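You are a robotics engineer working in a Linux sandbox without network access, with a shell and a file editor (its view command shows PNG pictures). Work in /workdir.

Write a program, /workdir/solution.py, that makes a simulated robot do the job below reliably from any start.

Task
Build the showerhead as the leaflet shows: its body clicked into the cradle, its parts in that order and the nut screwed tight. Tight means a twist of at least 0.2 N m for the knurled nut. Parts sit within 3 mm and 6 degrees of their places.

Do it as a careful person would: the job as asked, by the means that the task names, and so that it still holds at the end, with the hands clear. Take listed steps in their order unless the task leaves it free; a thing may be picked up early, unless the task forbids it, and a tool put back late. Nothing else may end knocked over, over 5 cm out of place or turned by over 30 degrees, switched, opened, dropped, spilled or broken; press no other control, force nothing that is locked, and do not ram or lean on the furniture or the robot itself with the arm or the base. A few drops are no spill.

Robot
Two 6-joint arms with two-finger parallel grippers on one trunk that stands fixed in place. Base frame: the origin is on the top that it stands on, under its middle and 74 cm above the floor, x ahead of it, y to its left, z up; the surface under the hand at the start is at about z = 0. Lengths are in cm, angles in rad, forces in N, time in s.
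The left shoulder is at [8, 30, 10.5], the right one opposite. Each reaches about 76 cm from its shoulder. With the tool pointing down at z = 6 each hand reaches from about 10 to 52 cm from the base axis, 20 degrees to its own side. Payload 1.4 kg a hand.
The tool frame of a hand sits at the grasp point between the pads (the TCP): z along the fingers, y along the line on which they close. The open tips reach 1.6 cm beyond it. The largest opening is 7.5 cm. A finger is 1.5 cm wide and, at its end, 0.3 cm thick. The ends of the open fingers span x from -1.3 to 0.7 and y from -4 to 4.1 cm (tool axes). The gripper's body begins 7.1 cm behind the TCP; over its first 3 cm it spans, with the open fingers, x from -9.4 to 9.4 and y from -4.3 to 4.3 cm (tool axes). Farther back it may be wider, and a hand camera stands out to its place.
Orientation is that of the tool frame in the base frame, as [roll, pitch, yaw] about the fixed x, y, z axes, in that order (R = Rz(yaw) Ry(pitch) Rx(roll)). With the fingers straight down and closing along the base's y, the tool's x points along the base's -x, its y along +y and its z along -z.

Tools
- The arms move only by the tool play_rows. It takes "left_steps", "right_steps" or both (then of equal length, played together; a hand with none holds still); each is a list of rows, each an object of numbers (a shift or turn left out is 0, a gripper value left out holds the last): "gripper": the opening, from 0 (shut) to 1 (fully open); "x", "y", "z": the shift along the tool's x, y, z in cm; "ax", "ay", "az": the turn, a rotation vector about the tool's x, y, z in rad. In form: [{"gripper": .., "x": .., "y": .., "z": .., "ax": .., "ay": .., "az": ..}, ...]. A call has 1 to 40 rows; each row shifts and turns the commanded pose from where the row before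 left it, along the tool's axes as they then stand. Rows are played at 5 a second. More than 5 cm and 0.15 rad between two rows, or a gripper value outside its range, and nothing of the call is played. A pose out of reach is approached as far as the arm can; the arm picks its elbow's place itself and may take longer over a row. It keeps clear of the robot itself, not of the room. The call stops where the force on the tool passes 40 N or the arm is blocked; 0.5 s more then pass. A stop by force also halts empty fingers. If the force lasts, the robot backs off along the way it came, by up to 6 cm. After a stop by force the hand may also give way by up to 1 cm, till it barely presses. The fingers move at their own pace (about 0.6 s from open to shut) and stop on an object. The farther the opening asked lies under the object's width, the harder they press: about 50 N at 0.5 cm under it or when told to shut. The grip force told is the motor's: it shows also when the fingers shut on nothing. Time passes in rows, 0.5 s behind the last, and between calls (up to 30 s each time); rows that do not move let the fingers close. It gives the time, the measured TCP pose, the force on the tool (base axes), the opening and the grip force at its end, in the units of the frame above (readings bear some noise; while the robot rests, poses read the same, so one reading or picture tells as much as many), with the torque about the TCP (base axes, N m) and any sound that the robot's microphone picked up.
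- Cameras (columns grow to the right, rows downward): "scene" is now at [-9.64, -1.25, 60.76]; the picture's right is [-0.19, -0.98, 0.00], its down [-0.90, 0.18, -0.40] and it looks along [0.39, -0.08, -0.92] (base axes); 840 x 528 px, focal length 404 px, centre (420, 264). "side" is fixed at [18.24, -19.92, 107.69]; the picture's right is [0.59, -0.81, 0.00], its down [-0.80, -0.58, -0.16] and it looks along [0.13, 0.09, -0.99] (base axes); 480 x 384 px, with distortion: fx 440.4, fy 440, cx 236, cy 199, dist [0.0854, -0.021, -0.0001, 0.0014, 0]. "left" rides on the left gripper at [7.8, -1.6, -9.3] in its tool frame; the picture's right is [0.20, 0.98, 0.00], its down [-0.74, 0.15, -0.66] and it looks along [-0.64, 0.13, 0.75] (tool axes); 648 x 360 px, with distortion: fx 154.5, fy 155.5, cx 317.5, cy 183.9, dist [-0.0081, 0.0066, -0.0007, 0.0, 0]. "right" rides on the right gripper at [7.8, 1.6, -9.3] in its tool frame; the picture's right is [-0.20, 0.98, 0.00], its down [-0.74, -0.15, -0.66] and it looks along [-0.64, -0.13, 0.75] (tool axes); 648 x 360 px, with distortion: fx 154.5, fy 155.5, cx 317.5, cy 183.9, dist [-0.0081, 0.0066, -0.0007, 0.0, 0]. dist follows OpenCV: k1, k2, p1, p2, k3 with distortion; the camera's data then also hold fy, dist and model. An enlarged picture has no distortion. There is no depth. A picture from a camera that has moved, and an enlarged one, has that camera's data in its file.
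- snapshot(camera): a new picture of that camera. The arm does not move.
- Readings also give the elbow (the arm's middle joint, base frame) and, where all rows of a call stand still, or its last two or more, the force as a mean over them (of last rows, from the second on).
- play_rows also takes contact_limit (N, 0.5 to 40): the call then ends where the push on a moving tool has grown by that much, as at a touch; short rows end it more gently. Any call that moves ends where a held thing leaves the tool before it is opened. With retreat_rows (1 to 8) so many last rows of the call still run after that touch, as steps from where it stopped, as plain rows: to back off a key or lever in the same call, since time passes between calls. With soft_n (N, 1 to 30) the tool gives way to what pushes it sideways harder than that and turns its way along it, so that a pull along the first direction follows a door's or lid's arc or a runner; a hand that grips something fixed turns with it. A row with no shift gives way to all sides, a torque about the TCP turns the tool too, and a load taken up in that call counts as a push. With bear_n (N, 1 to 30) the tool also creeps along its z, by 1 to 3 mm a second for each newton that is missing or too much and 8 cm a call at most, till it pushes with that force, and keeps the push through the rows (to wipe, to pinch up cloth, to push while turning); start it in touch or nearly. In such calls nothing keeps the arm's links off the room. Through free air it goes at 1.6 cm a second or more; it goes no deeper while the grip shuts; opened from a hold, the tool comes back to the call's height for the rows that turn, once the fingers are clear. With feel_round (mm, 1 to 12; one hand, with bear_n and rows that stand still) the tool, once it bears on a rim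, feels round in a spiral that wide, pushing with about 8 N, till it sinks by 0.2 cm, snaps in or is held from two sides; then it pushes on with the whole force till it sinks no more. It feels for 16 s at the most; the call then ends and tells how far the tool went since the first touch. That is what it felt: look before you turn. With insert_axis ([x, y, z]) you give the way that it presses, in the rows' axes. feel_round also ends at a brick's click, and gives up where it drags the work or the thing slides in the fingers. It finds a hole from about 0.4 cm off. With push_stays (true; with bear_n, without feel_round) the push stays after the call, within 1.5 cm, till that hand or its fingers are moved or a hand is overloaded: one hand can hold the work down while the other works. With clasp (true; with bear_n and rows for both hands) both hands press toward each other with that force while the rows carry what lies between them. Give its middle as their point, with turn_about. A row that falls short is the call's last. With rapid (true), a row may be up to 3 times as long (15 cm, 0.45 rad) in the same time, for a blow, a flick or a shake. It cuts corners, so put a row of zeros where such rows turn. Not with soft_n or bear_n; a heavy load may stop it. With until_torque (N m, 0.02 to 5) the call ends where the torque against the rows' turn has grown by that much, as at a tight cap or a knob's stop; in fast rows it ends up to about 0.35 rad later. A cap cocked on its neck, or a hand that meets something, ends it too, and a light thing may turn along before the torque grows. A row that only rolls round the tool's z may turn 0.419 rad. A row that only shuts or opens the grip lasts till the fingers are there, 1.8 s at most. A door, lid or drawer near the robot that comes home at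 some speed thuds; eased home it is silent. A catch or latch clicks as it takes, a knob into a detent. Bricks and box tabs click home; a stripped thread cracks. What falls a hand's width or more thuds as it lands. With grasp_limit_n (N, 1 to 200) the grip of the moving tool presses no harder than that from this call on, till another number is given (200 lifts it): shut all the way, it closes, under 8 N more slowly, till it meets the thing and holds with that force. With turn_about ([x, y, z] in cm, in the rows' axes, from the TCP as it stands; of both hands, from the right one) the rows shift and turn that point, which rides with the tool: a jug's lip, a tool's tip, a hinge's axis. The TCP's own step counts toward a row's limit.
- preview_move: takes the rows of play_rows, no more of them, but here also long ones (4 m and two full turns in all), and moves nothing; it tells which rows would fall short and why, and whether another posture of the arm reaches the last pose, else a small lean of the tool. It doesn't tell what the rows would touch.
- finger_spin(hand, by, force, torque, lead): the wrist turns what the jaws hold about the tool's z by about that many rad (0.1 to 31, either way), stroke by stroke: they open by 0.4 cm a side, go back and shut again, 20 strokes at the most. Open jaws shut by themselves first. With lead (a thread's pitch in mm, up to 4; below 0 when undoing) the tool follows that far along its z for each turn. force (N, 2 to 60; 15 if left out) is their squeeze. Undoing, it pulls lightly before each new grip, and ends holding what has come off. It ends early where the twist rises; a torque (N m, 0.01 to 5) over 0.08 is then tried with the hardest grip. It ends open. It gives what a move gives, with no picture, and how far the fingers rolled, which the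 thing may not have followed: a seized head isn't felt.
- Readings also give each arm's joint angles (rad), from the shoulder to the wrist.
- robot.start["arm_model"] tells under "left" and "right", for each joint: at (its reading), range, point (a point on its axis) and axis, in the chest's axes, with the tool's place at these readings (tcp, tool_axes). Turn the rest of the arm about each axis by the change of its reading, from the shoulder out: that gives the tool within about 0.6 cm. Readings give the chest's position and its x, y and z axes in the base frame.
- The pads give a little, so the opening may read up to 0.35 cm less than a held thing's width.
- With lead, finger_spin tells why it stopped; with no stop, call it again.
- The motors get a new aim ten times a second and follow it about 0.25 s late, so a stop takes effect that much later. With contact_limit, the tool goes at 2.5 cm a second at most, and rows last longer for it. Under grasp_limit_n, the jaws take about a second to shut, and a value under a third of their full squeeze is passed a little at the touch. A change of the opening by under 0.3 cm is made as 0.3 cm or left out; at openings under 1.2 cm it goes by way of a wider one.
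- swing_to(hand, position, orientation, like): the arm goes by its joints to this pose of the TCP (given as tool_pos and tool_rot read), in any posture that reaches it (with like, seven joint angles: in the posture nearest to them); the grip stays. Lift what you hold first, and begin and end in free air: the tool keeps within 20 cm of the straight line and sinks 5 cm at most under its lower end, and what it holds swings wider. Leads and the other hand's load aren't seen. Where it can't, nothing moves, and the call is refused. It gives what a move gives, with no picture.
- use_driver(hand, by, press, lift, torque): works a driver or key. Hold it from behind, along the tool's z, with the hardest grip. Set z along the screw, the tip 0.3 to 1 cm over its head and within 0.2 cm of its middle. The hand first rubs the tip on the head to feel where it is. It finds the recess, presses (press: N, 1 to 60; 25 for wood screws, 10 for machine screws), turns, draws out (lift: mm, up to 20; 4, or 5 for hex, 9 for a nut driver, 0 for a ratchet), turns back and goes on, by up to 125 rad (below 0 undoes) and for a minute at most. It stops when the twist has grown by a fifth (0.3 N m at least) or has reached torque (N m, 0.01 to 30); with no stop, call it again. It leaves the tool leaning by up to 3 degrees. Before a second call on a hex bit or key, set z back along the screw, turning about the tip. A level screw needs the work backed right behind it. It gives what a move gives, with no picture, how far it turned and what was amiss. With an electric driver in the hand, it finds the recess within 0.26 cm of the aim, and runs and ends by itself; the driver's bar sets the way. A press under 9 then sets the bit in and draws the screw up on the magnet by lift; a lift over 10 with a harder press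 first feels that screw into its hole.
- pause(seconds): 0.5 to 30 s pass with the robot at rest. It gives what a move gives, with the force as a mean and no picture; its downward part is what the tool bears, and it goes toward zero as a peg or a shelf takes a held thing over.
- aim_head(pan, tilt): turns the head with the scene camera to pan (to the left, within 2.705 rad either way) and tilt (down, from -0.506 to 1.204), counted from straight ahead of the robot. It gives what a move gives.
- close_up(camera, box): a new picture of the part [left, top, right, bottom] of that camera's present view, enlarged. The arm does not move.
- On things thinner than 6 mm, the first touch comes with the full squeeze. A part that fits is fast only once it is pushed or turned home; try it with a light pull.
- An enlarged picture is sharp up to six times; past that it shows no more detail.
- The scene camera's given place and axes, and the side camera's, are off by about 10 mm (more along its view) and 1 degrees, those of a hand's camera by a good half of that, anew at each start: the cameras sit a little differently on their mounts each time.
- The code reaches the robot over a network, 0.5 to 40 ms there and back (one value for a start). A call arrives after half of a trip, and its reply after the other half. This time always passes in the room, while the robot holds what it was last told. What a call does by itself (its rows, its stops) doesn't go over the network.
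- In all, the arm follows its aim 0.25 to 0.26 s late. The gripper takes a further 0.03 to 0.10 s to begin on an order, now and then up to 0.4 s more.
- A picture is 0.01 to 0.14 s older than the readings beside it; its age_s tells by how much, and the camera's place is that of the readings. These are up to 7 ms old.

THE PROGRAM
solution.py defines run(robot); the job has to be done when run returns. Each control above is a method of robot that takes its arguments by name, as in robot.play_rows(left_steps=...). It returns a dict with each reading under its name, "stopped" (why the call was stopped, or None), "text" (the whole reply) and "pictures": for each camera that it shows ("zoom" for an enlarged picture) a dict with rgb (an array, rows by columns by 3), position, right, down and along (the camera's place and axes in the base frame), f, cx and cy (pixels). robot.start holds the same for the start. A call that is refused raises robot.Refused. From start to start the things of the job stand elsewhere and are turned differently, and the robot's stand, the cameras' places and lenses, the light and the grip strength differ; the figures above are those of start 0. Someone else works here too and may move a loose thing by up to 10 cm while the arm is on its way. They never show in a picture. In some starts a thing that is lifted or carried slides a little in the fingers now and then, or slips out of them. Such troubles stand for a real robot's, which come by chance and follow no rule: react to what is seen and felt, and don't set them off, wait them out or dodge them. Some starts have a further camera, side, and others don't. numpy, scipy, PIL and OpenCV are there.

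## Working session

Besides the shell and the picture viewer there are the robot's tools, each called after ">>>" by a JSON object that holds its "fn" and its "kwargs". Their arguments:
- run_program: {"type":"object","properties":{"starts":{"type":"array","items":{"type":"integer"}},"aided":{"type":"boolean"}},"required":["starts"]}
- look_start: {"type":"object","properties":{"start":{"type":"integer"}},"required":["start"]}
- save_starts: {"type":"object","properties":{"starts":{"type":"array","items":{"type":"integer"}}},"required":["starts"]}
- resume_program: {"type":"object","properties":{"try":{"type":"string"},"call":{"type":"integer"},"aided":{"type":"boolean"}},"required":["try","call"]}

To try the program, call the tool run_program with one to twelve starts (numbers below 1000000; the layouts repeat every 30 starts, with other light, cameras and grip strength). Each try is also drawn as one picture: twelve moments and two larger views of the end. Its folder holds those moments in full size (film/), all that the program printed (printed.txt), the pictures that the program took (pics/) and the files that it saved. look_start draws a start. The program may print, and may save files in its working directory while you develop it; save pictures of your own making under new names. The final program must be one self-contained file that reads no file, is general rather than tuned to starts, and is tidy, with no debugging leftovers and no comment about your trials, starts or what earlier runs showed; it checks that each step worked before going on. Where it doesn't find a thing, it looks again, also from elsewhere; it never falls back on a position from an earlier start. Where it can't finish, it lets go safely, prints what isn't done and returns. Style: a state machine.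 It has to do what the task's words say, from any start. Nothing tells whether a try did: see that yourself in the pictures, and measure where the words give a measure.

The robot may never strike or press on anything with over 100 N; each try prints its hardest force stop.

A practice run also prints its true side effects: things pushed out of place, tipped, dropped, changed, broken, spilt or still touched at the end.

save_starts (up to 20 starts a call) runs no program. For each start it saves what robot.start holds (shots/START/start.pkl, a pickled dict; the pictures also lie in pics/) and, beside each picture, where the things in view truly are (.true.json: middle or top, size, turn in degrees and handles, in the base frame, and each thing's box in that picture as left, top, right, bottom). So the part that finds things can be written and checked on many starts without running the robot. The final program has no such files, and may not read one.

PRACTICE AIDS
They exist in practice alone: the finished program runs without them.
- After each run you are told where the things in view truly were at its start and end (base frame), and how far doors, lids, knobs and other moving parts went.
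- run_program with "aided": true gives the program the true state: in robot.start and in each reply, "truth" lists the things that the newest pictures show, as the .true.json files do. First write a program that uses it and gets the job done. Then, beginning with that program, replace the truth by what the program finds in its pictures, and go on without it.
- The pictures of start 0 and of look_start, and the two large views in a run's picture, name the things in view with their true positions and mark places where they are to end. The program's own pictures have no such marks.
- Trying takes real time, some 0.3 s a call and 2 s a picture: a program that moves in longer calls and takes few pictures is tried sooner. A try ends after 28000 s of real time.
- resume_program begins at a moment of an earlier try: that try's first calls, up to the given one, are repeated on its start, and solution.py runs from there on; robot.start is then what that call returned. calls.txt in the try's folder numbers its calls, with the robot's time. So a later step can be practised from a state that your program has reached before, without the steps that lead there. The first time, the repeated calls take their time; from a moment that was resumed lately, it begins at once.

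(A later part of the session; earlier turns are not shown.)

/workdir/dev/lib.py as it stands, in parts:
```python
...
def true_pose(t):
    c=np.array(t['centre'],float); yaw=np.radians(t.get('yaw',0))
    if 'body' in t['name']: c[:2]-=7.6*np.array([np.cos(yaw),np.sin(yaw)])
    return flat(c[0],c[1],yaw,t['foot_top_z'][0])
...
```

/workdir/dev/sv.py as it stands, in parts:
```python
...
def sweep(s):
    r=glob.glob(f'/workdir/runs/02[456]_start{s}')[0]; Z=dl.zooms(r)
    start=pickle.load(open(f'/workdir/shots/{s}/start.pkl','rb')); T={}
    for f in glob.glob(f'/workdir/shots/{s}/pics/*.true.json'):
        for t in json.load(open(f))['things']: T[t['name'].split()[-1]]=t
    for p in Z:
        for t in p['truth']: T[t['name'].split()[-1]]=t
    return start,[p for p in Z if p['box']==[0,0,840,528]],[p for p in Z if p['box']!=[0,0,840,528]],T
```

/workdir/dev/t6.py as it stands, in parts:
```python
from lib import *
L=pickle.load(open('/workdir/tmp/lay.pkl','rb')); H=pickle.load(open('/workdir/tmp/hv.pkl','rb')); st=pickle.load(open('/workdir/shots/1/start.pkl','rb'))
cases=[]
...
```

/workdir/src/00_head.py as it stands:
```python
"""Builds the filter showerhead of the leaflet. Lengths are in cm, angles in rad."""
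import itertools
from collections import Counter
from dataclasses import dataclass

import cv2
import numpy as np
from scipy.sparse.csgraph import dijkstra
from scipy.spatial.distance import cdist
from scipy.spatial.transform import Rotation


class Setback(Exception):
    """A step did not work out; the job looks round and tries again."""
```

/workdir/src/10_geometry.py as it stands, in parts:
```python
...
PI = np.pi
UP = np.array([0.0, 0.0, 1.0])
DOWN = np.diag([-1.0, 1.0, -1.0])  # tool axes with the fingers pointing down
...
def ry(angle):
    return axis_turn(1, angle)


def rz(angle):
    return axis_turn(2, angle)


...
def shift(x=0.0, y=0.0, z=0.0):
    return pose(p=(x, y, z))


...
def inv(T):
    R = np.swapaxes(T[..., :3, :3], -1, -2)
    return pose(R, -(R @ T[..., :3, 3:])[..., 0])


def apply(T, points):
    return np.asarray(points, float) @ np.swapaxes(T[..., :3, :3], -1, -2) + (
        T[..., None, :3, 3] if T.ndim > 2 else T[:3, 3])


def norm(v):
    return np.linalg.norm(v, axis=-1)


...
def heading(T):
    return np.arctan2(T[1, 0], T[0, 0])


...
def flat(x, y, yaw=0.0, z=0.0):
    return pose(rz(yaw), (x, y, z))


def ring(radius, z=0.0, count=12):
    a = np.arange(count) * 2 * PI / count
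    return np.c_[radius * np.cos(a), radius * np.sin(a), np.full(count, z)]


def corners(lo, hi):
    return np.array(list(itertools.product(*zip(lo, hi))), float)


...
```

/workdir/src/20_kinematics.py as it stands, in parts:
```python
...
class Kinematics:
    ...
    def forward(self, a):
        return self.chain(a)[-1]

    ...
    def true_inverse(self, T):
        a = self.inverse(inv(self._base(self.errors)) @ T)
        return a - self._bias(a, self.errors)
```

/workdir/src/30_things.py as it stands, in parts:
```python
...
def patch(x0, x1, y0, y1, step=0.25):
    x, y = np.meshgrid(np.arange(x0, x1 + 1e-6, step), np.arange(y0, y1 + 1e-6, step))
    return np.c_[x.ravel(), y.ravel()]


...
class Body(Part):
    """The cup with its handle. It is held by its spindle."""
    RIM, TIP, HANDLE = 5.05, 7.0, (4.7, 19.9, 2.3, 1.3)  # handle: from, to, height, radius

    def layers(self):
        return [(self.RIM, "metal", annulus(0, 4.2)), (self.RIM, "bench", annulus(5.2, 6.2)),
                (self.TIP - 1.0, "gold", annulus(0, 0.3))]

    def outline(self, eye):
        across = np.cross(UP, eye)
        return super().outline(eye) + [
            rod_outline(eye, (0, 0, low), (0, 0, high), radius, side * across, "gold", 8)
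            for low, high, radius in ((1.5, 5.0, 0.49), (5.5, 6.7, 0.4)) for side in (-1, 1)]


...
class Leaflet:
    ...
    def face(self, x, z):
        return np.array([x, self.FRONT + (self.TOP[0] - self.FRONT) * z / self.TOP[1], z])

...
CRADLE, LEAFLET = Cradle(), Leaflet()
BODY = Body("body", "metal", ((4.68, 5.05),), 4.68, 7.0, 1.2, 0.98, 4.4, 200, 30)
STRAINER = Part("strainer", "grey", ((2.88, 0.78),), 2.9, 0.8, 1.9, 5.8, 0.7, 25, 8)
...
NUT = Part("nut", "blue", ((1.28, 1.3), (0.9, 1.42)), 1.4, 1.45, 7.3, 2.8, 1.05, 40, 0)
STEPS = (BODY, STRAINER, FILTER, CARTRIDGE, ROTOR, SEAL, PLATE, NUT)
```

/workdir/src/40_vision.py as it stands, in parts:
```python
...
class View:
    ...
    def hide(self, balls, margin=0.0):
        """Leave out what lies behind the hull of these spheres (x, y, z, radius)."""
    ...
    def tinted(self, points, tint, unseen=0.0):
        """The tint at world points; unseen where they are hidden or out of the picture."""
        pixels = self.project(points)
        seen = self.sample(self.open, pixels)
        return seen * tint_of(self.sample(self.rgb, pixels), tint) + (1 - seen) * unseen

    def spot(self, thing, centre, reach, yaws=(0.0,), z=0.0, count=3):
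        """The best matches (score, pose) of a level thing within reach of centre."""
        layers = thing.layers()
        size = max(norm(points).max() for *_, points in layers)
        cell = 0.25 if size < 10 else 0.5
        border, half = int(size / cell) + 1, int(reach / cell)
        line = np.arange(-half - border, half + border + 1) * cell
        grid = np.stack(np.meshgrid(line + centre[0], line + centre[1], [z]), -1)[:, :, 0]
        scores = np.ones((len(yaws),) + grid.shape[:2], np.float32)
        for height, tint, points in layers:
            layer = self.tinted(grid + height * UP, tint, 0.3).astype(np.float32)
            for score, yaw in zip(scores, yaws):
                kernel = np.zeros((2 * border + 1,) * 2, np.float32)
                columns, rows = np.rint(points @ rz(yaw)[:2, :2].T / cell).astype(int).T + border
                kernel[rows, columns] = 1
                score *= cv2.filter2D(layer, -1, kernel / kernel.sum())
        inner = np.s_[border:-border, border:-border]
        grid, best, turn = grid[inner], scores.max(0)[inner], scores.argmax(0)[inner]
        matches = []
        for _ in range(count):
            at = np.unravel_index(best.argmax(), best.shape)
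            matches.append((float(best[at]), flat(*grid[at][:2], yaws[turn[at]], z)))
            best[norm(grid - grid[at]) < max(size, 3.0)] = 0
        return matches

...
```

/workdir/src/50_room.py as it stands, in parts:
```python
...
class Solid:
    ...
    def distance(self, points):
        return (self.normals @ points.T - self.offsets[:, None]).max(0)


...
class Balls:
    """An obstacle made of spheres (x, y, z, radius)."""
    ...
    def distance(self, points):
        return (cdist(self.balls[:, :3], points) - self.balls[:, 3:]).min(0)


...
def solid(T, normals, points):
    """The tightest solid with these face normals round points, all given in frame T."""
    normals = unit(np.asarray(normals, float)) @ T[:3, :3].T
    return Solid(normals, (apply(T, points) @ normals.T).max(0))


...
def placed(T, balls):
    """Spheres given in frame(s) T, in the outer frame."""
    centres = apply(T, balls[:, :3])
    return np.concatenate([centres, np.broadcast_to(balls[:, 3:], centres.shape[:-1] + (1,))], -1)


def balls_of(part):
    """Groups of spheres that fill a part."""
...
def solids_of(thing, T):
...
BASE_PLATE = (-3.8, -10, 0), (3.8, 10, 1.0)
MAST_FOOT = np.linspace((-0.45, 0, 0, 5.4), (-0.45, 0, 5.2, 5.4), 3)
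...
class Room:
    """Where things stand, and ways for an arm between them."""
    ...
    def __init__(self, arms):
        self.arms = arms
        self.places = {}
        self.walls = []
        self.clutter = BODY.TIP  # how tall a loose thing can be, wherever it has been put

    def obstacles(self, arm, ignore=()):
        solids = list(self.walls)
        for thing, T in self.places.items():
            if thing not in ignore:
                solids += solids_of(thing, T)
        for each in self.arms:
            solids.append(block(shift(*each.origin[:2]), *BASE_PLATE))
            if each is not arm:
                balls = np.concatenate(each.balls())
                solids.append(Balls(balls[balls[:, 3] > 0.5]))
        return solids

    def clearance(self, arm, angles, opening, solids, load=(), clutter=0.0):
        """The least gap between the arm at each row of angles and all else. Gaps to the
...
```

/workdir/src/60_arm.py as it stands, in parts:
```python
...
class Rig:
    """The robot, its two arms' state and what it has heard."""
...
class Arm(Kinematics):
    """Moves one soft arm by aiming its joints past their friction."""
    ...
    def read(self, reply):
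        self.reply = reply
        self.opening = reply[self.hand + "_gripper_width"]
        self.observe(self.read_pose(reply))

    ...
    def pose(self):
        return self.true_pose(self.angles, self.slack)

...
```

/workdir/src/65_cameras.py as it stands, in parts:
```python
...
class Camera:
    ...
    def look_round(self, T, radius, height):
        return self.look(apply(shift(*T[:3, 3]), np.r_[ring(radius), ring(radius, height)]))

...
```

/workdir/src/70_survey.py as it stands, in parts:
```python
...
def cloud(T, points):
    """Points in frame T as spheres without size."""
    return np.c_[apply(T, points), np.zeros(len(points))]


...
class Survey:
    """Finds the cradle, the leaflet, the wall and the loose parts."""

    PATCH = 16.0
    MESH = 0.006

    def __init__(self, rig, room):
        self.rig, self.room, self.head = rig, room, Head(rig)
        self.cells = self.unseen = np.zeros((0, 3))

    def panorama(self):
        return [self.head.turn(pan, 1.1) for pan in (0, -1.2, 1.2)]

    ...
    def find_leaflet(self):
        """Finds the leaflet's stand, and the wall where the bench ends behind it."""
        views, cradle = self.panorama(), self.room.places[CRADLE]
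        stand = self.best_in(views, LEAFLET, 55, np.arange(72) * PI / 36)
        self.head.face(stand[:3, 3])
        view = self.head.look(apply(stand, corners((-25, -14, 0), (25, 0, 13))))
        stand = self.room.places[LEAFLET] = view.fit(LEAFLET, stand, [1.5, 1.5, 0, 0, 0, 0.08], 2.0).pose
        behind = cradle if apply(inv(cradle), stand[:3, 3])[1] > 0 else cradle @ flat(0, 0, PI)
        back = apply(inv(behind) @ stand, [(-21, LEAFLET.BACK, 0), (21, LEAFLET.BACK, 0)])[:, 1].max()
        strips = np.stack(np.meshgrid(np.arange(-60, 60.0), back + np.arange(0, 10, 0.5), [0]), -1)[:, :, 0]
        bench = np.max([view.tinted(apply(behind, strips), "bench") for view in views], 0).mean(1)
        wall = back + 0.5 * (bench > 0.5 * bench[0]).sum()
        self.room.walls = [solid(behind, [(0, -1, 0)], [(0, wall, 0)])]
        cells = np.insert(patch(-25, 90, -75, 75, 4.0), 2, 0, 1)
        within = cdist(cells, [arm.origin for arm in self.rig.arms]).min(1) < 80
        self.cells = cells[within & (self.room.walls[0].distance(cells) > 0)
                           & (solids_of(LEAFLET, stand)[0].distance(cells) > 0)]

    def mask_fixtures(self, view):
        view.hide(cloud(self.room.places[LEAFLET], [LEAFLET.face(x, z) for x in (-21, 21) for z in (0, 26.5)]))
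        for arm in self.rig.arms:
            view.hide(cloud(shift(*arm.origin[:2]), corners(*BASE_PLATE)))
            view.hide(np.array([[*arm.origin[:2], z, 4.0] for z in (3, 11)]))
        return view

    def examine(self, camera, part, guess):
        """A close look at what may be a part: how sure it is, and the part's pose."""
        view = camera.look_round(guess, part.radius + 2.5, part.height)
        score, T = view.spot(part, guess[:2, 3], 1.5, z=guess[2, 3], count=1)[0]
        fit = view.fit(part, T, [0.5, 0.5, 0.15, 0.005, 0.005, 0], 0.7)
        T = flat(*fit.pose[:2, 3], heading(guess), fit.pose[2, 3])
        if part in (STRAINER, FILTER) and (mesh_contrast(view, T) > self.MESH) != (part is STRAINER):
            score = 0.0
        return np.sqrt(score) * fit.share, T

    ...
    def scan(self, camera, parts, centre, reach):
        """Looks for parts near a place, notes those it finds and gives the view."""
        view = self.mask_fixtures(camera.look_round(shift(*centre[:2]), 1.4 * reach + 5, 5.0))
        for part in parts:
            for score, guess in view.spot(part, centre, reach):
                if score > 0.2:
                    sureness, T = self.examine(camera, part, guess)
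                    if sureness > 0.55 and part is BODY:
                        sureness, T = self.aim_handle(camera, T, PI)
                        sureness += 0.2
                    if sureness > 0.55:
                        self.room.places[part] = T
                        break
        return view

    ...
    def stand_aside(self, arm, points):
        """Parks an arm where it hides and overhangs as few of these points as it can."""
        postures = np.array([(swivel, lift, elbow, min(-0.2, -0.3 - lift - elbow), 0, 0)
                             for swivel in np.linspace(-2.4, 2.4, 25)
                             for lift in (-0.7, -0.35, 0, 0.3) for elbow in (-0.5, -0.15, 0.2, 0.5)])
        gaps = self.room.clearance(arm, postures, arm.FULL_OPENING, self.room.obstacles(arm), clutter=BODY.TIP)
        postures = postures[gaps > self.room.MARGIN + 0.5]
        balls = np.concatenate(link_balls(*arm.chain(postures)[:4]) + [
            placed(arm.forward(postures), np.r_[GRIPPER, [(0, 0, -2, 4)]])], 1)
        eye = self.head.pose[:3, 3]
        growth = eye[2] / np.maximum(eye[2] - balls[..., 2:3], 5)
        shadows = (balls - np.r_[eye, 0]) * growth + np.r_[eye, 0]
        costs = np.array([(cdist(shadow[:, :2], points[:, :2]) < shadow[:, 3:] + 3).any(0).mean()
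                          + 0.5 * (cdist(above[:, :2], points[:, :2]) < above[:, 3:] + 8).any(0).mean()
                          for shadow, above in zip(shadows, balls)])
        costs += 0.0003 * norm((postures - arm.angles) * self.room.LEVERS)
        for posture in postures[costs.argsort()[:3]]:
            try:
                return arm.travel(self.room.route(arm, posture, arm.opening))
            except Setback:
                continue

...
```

View /workdir/tmp/a.png

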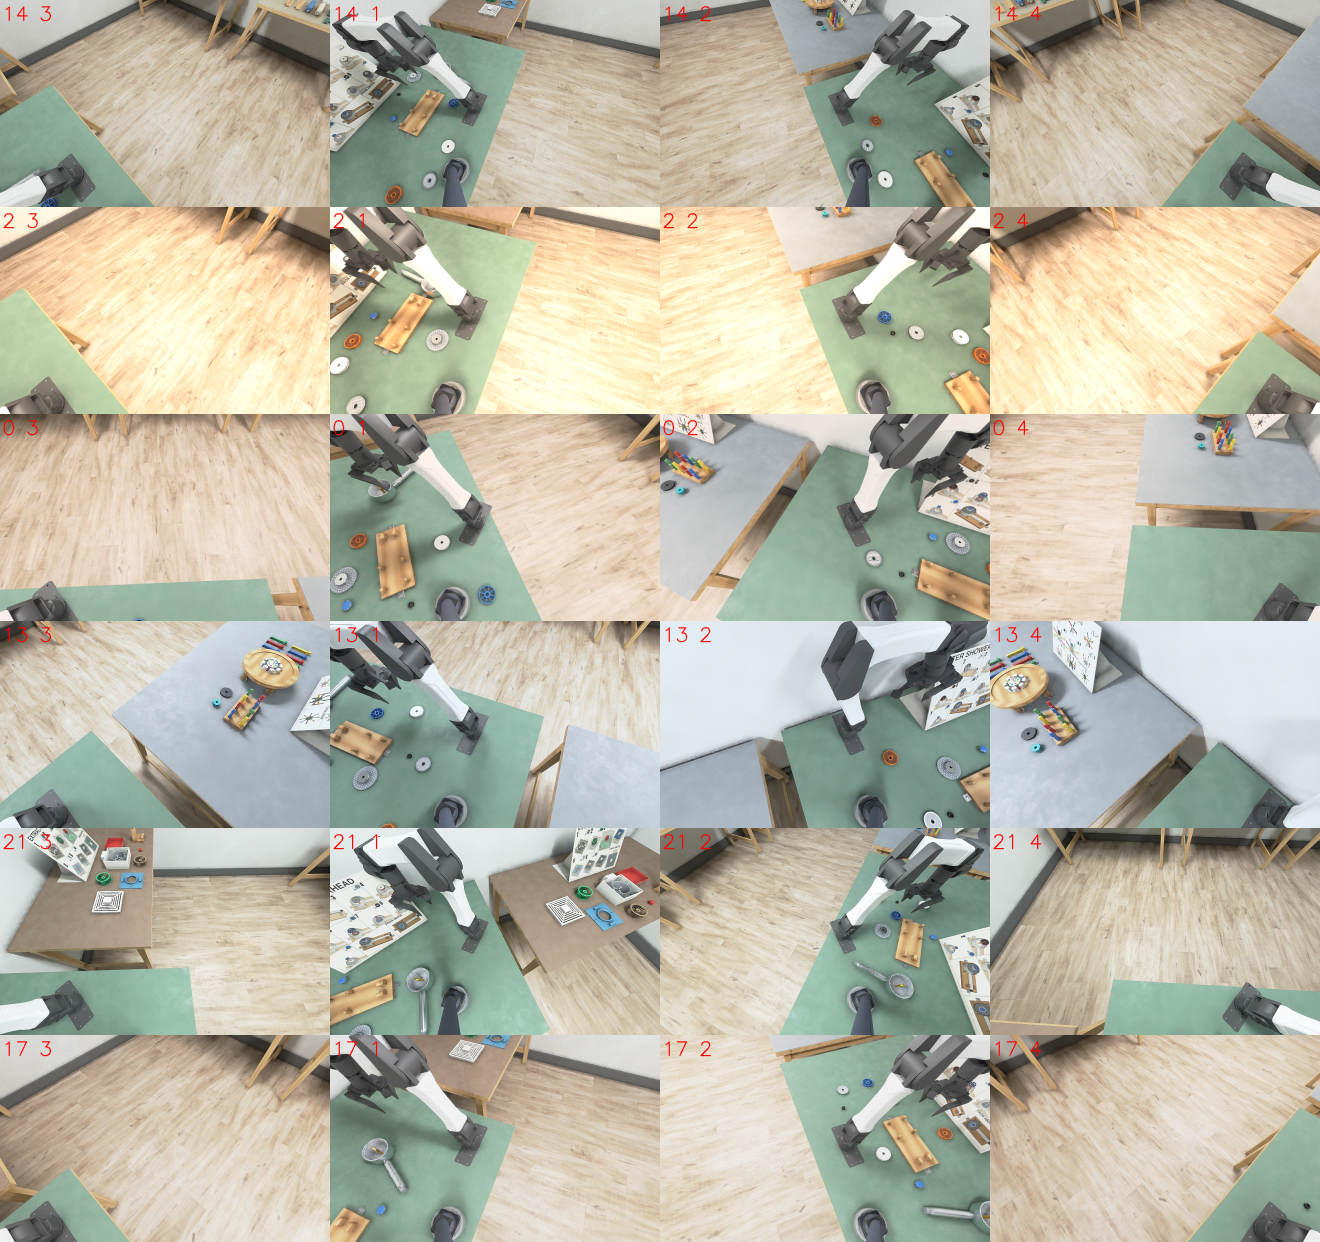

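```bash
cd /workdir; python - <<'EOF'
p='src/30_things.py'; s=open(p).read()
s=s.replace("(4.7, 19.9, 2.3, 1.3)","(4.7, 19.9, 1.3, 1.3)")
open(p,'w').write(s)
p='src/40_vision.py'; s=open(p).read()
s=s.replace("layer = self.tinted(grid + height * UP, tint, 0.3).astype(np.float32)","layer = self.tinted(grid + height * UP, tint, 0.6 if tint == \"bench\" else 0.1).astype(np.float32)")
open(p,'w').write(s)
p='src/70_survey.py'; s=open(p).read()
s=s.replace("MESH = 0.006","MESH = 0.02")
old=s[s.index("    def mask_fixtures"):s.index("    def examine")]
new='''    def mask(self, view, sought):
        """Leaves out the fixtures and the known parts other than the one that is sought."""
        view.hide(cloud(self.room.places[LEAFLET], [LEAFLET.face(x, z) for x in (-21, 21) for z in (0, 26.5)]))
        for arm in self.rig.arms:
            view.hide(cloud(shift(*arm.origin[:2]), corners(*BASE_PLATE)), 0.3)
            view.hide(np.array([[*arm.origin[:2], z, 4.0] for z in (3, 11)]))
        for part in set(STEPS) & set(self.room.places) - {sought}:
            for balls in balls_of(part):
                view.hide(placed(self.room.places[part], balls))
        return view

'''
s=s.replace(old,new)
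s=s.replace("view = camera.look_round(guess, part.radius + 2.5, part.height)","view = self.mask(camera.look_round(guess, part.radius + 2.5, part.height), part)")
s=s.replace('''        view = self.mask_fixtures(camera.look_round(shift(*centre[:2]), 1.4 * reach + 5, 5.0))
        for part in parts:
            for score, guess in view.spot(part, centre, reach):''','''        view = camera.look_round(shift(*centre[:2]), 1.4 * reach + 5, 5.0)
        for part in parts:
            for score, guess in self.mask(view, part).spot(part, centre, reach):''')
s=s.replace('''        postures = postures[gaps > self.room.MARGIN + 0.5]
''','''        compact = norm((arm.forward(postures)[:, :3, 3] - arm.origin)[:, :2]) < 38
        postures = postures[compact & (gaps > self.room.MARGIN + 0.5)]
''')
open(p,'w').write(s)
EOF
cat > src/75_holds.py <<'EOF'
# -------------------------------------------------------- ways to take hold

TILTS = (0.0, 0.15, -0.15, 0.3, -0.3, 0.45, -0.45, 0.6, 0.75)  # about the line on which the fingers close
TURNS = np.arange(32) * PI / 16
PAD = np.array([0.15, 0.0, 1.05])  # where the pads bear, in the tool frame
SPINDLE_TIP = BODY.seat + BODY.TIP
PRESS_OPENING = 1.3


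def grip_of(part, tilt, turn=0.0):
    """The tool's pose in the frame of a part that it holds."""
    height = part.pad + 0.55 * (np.cos(tilt) + abs(np.sin(tilt)) - 1)
    return pose(rz(turn) @ ry(-tilt) @ DOWN, height * UP) @ pose(p=-PAD)


def fingertips(tilt):
    """The tool's pose when the ends of its fingers press on the origin."""
    return pose(ry(-tilt) @ DOWN) @ shift(-0.2 - 0.45 * np.sign(tilt), 0, -1.6)


def open_for(part):
    return min(part.width + 2.0, Arm.FULL_OPENING)


def lift_of(part):
    """How far over its place on the bench a part is approached and left."""
    return 5.5 if part is BODY else 4.0


def stations_at_work(part):
    """Poses that a part passes on its way in, in the frame of its place over the cradle."""
    if part is BODY:
        return [shift(z=z) for z in (5.5, 3.0, BODY.seat)]
    if part is NUT:
        return [flat(0, 0, turn, z) for turn in (0, -1.2) for z in (SPINDLE_TIP + 1.8, SPINDLE_TIP - 0.3)]
    return [shift(z=z) for z in (SPINDLE_TIP + 1.8, 7.0, max(part.seat + 0.15, 5.0))]


@dataclass
class Hold:
    """An arm, its grip on a part, and the part's frame at the place where it is taken or put."""
    cost: float
    arm: Arm
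    grip: np.ndarray
    place: np.ndarray

    def tool(self, z=0.0):
        return shift(z=z) @ self.place @ self.grip


class Holds:
    """Weighs the arms, tilts and turns with which a part can be handled."""

    def __init__(self, room):
        self.room = room
        self.arms = []
        self.banned = []  # (arm, tool pose) where the arm turned out to fall short

    def costs(self, arm, tools, opening, ignore=()):
        """What it costs to pass through each set of tool poses (last axis); inf if it cannot be done."""
        angles = arm.true_inverse(tools)
        spare = arm.room(angles).min(-1)
        gaps, possible = np.full(spare.shape, -1.0), spare > 0.07
        for other, T in self.banned:
            if other is arm:
                possible &= ~((norm(tools[..., :3, 3] - T[:3, 3]) < 1.5)
                              & (abs(tools[..., :3, :3] - T[:3, :3]).max((-1, -2)) < 0.35)).any(-1)
        if possible.any():
            gaps[possible] = self.room.clearance(
                arm, angles[possible].reshape(-1, 6), opening, self.room.obstacles(arm, ignore, parked=True)
            ).reshape(-1, tools.shape[-3]).min(1)
        wrist = np.nan_to_num(angles[..., 0, 4:]) ** 2 @ (1.0, 0.15)
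        tilt = np.arccos(np.clip(-tools[..., 0, 2, 2], -1, 1))
        costs = 0.15 / np.clip(spare, 0.07, 0.5) + 0.6 / np.clip(gaps + 0.2, 0.2, 2) + wrist + 3 * tilt ** 2
        return np.where(gaps > 0.08, costs, np.inf)

    def table(self, arm, part, grips, place, stations, opening):
        """For each grip its cost at a place, and the part's frame there; round parts may have any turn."""
        frames = place @ pose(rz(np.zeros(1) if part is BODY else TURNS))
        tools = frames[:, None] @ np.array(stations) @ np.array(grips)[:, None, None]
        costs = self.costs(arm, tools, opening, [part])
        return costs.min(1), frames[costs.argmin(1)]

    def on_bench(self, arm, part, grips, place):
        return self.table(arm, part, grips, place, [shift(z=z) for z in (0, 1.5, lift_of(part))], open_for(part))

    def at_work(self, arm, part, grips):
        return self.table(arm, part, grips, self.room.places[CRADLE], stations_at_work(part), part.width + 0.5)

    def grips(self, part):
        """All grips on a part and what speaks against each: a handle droops least along the
        line on which the fingers close, and is hidden under the hand."""
        if part is BODY:
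            grips = np.array([grip_of(part, tilt, turn) for tilt in TILTS for turn in TURNS])
            return grips, grips[:, 0, 0] ** 2 * np.where(grips[:, 0, 0] > 0, 0.6, 1.5)
        return np.array([grip_of(part, tilt) for tilt in TILTS]), 0.0

    def direct(self, part, place):
        """The best hold that serves both at the part's place and at the cradle."""
        (grips, drawbacks), holds = self.grips(part), []
        for arm in self.arms:
            costs, frames = self.on_bench(arm, part, grips, place)
            costs = costs + drawbacks + self.at_work(arm, part, grips)[0]
            holds.append(Hold(costs.min(), arm, grips[costs.argmin()], frames[costs.argmin()]))
        return min(holds, key=lambda hold: hold.cost)

    def free_spots(self, part):
        """Poses on the bench round the cradle where a part can be put down for a moment."""
        cradle = self.room.places[CRADLE]
        solids = self.room.obstacles(None, [part], parked=True) + [Balls(MAST_FOOT)]
        spots = np.array([flat(*apply(cradle, (x, y, 0))[:2], heading(cradle) + turn)
                          for x, y in patch(-22, 35, -19, 19, 4.75)
                          for turn in (TURNS[::4] if part is BODY else [0])])
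        balls = placed(spots, np.concatenate(balls_of(part)))
        gaps = np.min([each.distance(balls[..., :3].reshape(-1, 3)) for each in solids], 0)
        gaps = (gaps.reshape(balls.shape[:2]) - balls[..., 3]).min(1)
        return spots[(gaps > 3.0) & self.room.on_bench(balls[..., :3]).all(1)]

    def via(self, part, place, takers):
        """The best first hold and spot from which the part can then go in directly.
        takers are (arm, grips, their costs, the part's frames) where it is now."""
        best = Hold(np.inf, None, None, None), None
        spots = self.free_spots(part)
        detours = (norm(spots[:, :3, 3] - place[:3, 3]) + norm(spots[:, :3, 3] - self.room.places[CRADLE][:3, 3])) / 40
        tried = 0
        for index in detours.argsort():
            options = [(costs + self.on_bench(arm, part, grips, spots[index])[0], arm, grips, frames)
                       for arm, grips, costs, frames in takers if len(grips)]
            for costs, arm, grips, frames in options:
                if costs.min() + detours[index] < best[0].cost:
                    tried += 1
                    cost = costs.min() + detours[index] + self.direct(part, spots[index]).cost
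                    if cost < best[0].cost:
                        best = Hold(cost, arm, grips[costs.argmin()], frames[costs.argmin()]), spots[index]
            if tried > 25 and best[1] is not None:
                break
        return best

    def choose(self, part, place):
        """The hold to take a part with, and the spot to put it on first, if any."""
        direct = self.direct(part, place)
        if direct.cost < 9:
            return direct, None
        (grips, drawbacks), takers = self.grips(part), []
        for arm in self.arms:
            costs, frames = self.on_bench(arm, part, grips, place)
            good = np.isfinite(costs)
            takers.append((arm, grips[good], (costs + drawbacks)[good], frames[good]))
        hold, spot = self.via(part, place, takers)
        return (hold, spot) if hold.cost - 6 < direct.cost else (direct, None)

    def presser(self, part):
        """The best way to put the fingertips on a part that is on the spindle."""
        grips, top, holds = np.array([fingertips(tilt) for tilt in TILTS]), part.seat + part.height, []
        for arm in self.arms:
            costs, frames = self.table(arm, part, grips, self.room.places[CRADLE],
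                                       [shift(z=z) for z in (SPINDLE_TIP + 1.8, 6.5, top)], PRESS_OPENING)
            holds.append(Hold(costs.min(), arm, grips[costs.argmin()], frames[costs.argmin()]))
        return min(holds, key=lambda hold: hold.cost)

    def screwer(self):
        """The best hold for the nut, framed at the start of a stroke, and the stroke's length."""
        frames, best = self.room.places[CRADLE] @ pose(rz(TURNS)), (Hold(np.inf, None, None, None), 0)
        stations = np.array([shift(z=z) for z in (NUT.seat, SPINDLE_TIP + 1.0)])
        for arm, tilt in itertools.product(self.arms, TILTS):
            grip = grip_of(NUT, tilt)
            costs = self.costs(arm, frames[:, None] @ stations @ grip, open_for(NUT), [NUT])
            for steps in range(3, 16):
                worst = np.max([np.roll(costs, back) for back in range(steps + 1)], 0) + 40 / steps + 8 * abs(tilt)
                if worst.min() < best[0].cost:
                    best = Hold(worst.min(), arm, grip, frames[worst.argmin()]), TURNS[steps]
        return best


EOF
python - <<'EOF'
p='/workdir/src/50_room.py'; s=open(p).read()
s=s.replace('''    def obstacles(self, arm, ignore=()):
''','''    def on_bench(self, points):
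        """Whether points lie over a part of the bench that has been seen."""
        return cdist(points.reshape(-1, 3)[:, :2], self.bench[:, :2]).min(1).reshape(points.shape[:-1]) < 3

    def obstacles(self, arm, ignore=(), parked=False):
        """All solids but this arm's own; with parked, the other arm is taken to be out of the way."""
''')
s=s.replace('''            if each is not arm:
                balls = np.concatenate(each.balls())
''','''            if each is not arm:
                balls = each.base_ball if parked else np.concatenate([each.base_ball] + each.balls())
''')
s=s.replace("        self.walls = []\n","        self.walls = []\n        self.bench = np.zeros((0, 3))\n")
open(p,'w').write(s)
p='/workdir/src/70_survey.py'; s=open(p).read()
s=s.replace('''                           & (solids_of(LEAFLET, stand)[0].distance(cells) > 0)]
''','''                           & (solids_of(LEAFLET, stand)[0].distance(cells) > 0)]
        green = self.cells[np.max([view.tinted(self.cells[:, None] + ring(1.0), "bench").min(1) for view in views], 0) > 0.5]
        inside = Delaunay(green[:, :2]).find_simplex(self.cells[:, None, :2] + ring(4.0)[:, :2]) >= 0
        self.cells, self.room.bench = self.cells[inside.any(1)], self.cells[inside.all(1)]
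''')
open(p,'w').write(s)
p='/workdir/src/00_head.py'; s=open(p).read()
s=s.replace("from scipy.spatial.distance","from scipy.spatial import Delaunay\nfrom scipy.spatial.distance")
open(p,'w').write(s)
EOF
cat > dev/world.py <<'EOF'
"""offline world of a layout, from the truth and the sweeps"""
from lib import *
LAY=pickle.load(open('/workdir/tmp/lay.pkl','rb'))
class FakeRobot:
    def __init__(s,start): s.start=start
def world(s):
    rig=Rig(FakeRobot(pickle.load(open(f'/workdir/shots/{s}/start.pkl','rb')))); room=Room(rig.arms); L=LAY[s]; T=L['T']
    leaf=true_pose(T['leaflet']); C=L['C']
    if apply(inv(C),leaf[:3,3])[1]<0: C=C@flat(2*CRADLE.MIDDLE,0,PI)
    room.places={CRADLE:C,LEAFLET:leaf}|{p:true_pose(T[p.name]) for p in STEPS}
    room.walls=[solid(C,[(0,-1,0)],[(0,50,0)])]; room.bench=apply(C,np.insert(patch(-55,70,-36,46,4.),2,0,1))
    holds=Holds(room); holds.arms=rig.arms
    return rig,room,holds
def tilt_of(g): return np.arctan2(-g[2,0],-g[2,2])
EOF
cat > dev/t7.py <<'EOF'
from world import *
import time
for s in map(int,sys.argv[1:]) if len(sys.argv)>1 else range(30):
    rig,room,H=world(s); t=time.time(); out=f'{s:2d} '
    for p in STEPS:
        h,spot=H.choose(p,room.places[p])
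        out+=f'{p.name[:3]} '+(f'{h.arm.hand[0]}{tilt_of(h.grip)*100:.0f}/{h.cost:.0f}' if np.isfinite(h.cost) else 'XXX')+('*' if spot is not None else '')+' '
        room.places.pop(p)
        if p is BODY: room.places[BODY]=room.places[CRADLE]@shift(z=1.2)
        elif p is STRAINER: q=H.presser(p); out+=f'(p{tilt_of(q.grip)*100:.0f}/{q.cost:.0f}) '
    h,span=H.screwer(); print(out,'screw',h.arm.hand[0],'%.2f'%tilt_of(h.grip),'%.1f'%span,'%.0fs'%(time.time()-t),flush=True)
EOF
cd dev; python t7.py
```

```text
 0 bod r30/2 str l15/2 (p15/2) fil r15/2 car r30/2 rot r15/2 sea r15/2 pla l15/2 nut l15/2  screw r -0.00 2.9 1s
 1 bod r30/2 str l15/2 (p15/2) fil l30/2 car l15/2 rot l15/2 sea l15/2 pla l15/2 nut l30/2  screw l -0.00 2.9 1s
 2 bod r-0/2 str r30/2 (p15/2) fil r30/2 car r30/2 rot l30/3 sea r30/2 pla r15/2 nut r15/2  screw r -0.00 2.9 1s
 3 bod r15/2 str l15/2 (p15/2) fil r15/2 car r15/2 rot r30/2 sea r15/2 pla r15/2 nut r-0/4  screw r -0.00 2.9 1s
 4 bod r30/3 str r15/2 (p15/2) fil r15/2 car r15/2 rot r15/2 sea r15/2 pla r15/2 nut r30/2  screw r -0.00 2.9 1s
 5 bod r-0/2 str r15/2 (p15/2) fil r45/3 car r60/5 rot l30/3 sea r15/2 pla r15/2 nut r15/2  screw r -0.00 2.9 1s
 6 bod r15/3 str l15/2 (p30/2) fil l15/2 car l15/2 rot l15/2 sea l15/2 pla l30/2 nut r15/2  screw l -0.00 2.9 1s
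 7 bod r-0/2 str r30/2 (p30/2) fil r15/2 car l30/2 rot r15/2 sea l15/2 pla r15/2 nut r30/2  screw r -0.00 2.9 1s
 8 bod r-15/4 str r15/2 (p15/2) fil r15/2 car r15/2 rot r15/2 sea r15/2 pla r15/2 nut r45/3  screw r -0.00 2.9 1s
 9 bod r15/2 str r15/2 (p15/2) fil r15/2 car r15/2 rot l30/2 sea r15/2 pla r30/2 nut r15/2  screw r -0.00 2.9 1s
10 bod r30/2 str l15/2 (p15/2) fil l15/2 car l15/2 rot l15/2 sea l15/2 pla l30/2 nut l15/2  screw l -0.00 2.9 0s
11 bod l-30/4 str l15/2 (p15/2) fil l15/2 car l15/2 rot l15/2 sea l15/2 pla l30/2 nut l15/2  screw l -0.00 2.9 0s
12 bod r15/2 str l15/2 (p30/2) fil r15/2 car l15/2 rot r15/2 sea l15/2 pla l30/2 nut r15/2  screw r -0.00 2.9 1s
13 bod XXX str r30/2 (p30/2) fil r30/2 car r30/2 rot r30/2 sea r30/2 pla r30/2 nut r60/4  screw r 0.15 2.6 1s
14 bod r15/2 str r15/2 (p15/2) fil r15/2 car r30/2 rot r15/2 sea r30/2 pla r15/2 nut r15/2  screw r -0.00 2.9 1s
15 bod r30/2 str l15/2 (p15/2) fil l15/2 car l15/2 rot l15/2 sea l30/2 pla l15/2 nut l15/2  screw l -0.00 2.9 1s
16 bod r-30/4 str r30/2 (p15/2) fil r15/2 car r15/2 rot r15/2 sea r30/2 pla r30/2 nut r15/2  screw r -0.00 2.9 1s
17 bod l45/3 str l15/2 (p15/2) fil l15/2 car l15/2 rot l15/2 sea l15/2 pla l15/1 nut l15/2  screw l -0.00 2.9 0s
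18 bod r-0/3 str l15/2 (p30/2) fil r15/2 car l15/2 rot l30/2 sea l15/2 pla r15/2 nut r30/2  screw r 0.15 2.9 1s
19 bod r15/2 str l15/2 (p30/2) fil r15/2 car r15/2 rot l15/2 sea r15/2 pla r15/2 nut l30/2  screw r 0.15 2.9 1s
20 bod r15/2 str l15/2 (p30/2) fil r15/2 car l15/2 rot l15/2 sea r15/2 pla r45/2 nut r15/2  screw r 0.15 2.9 1s
21 bod l15/2 str l15/2 (p30/2) fil l45/3 car l60/4 rot l15/2 sea l15/2 pla l15/2 nut l30/3  screw l 0.15 2.9 1s
22 bod r-15/4 str l15/2 (p15/2) fil l15/2 car l15/2 rot l15/2 sea l15/2 pla l30/2 nut l30/2  screw l -0.00 2.9 1s
23 bod r15/2 str l30/2 (p30/2) fil r15/2 car l15/2 rot l15/2 sea r30/2 pla r30/2 nut l30/2  screw r -0.00 2.9 1s
24 bod r60/5 str r30/2 (p15/2) fil r15/2 car r15/2 rot r15/2 sea r15/2 pla r30/2 nut r30/2  screw r -0.00 2.9 1s
25 bod r15/2 str l15/2 (p15/2) fil l15/2 car l15/2 rot r15/2 sea r15/2 pla r30/2 nut r15/2  screw r -0.00 2.9 1s
26 bod XXX str r30/2 (p30/2) fil r30/2 car r30/2 rot r30/2 sea r45/3 pla l45/3 nut r30/2  screw r 0.15 2.7 1s
27 bod r15/2 str r30/2 (p15/2) fil r15/2 car r15/2 rot l30/2 sea r15/2 pla r15/2 nut r15/2  screw r -0.00 2.9 1s
28 bod r30/2 str r15/2 (p30/2) fil r15/2 car l15/2 rot r15/2 sea l15/2 pla l30/2 nut r15/2  screw r -0.00 2.9 1s
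29 bod r-0/2 str l30/2 (p15/2) fil r15/2 car r15/2 rot r30/2 sea l30/2 pla r15/2 nut r15/2  screw r -0.00 2.9 1s
```

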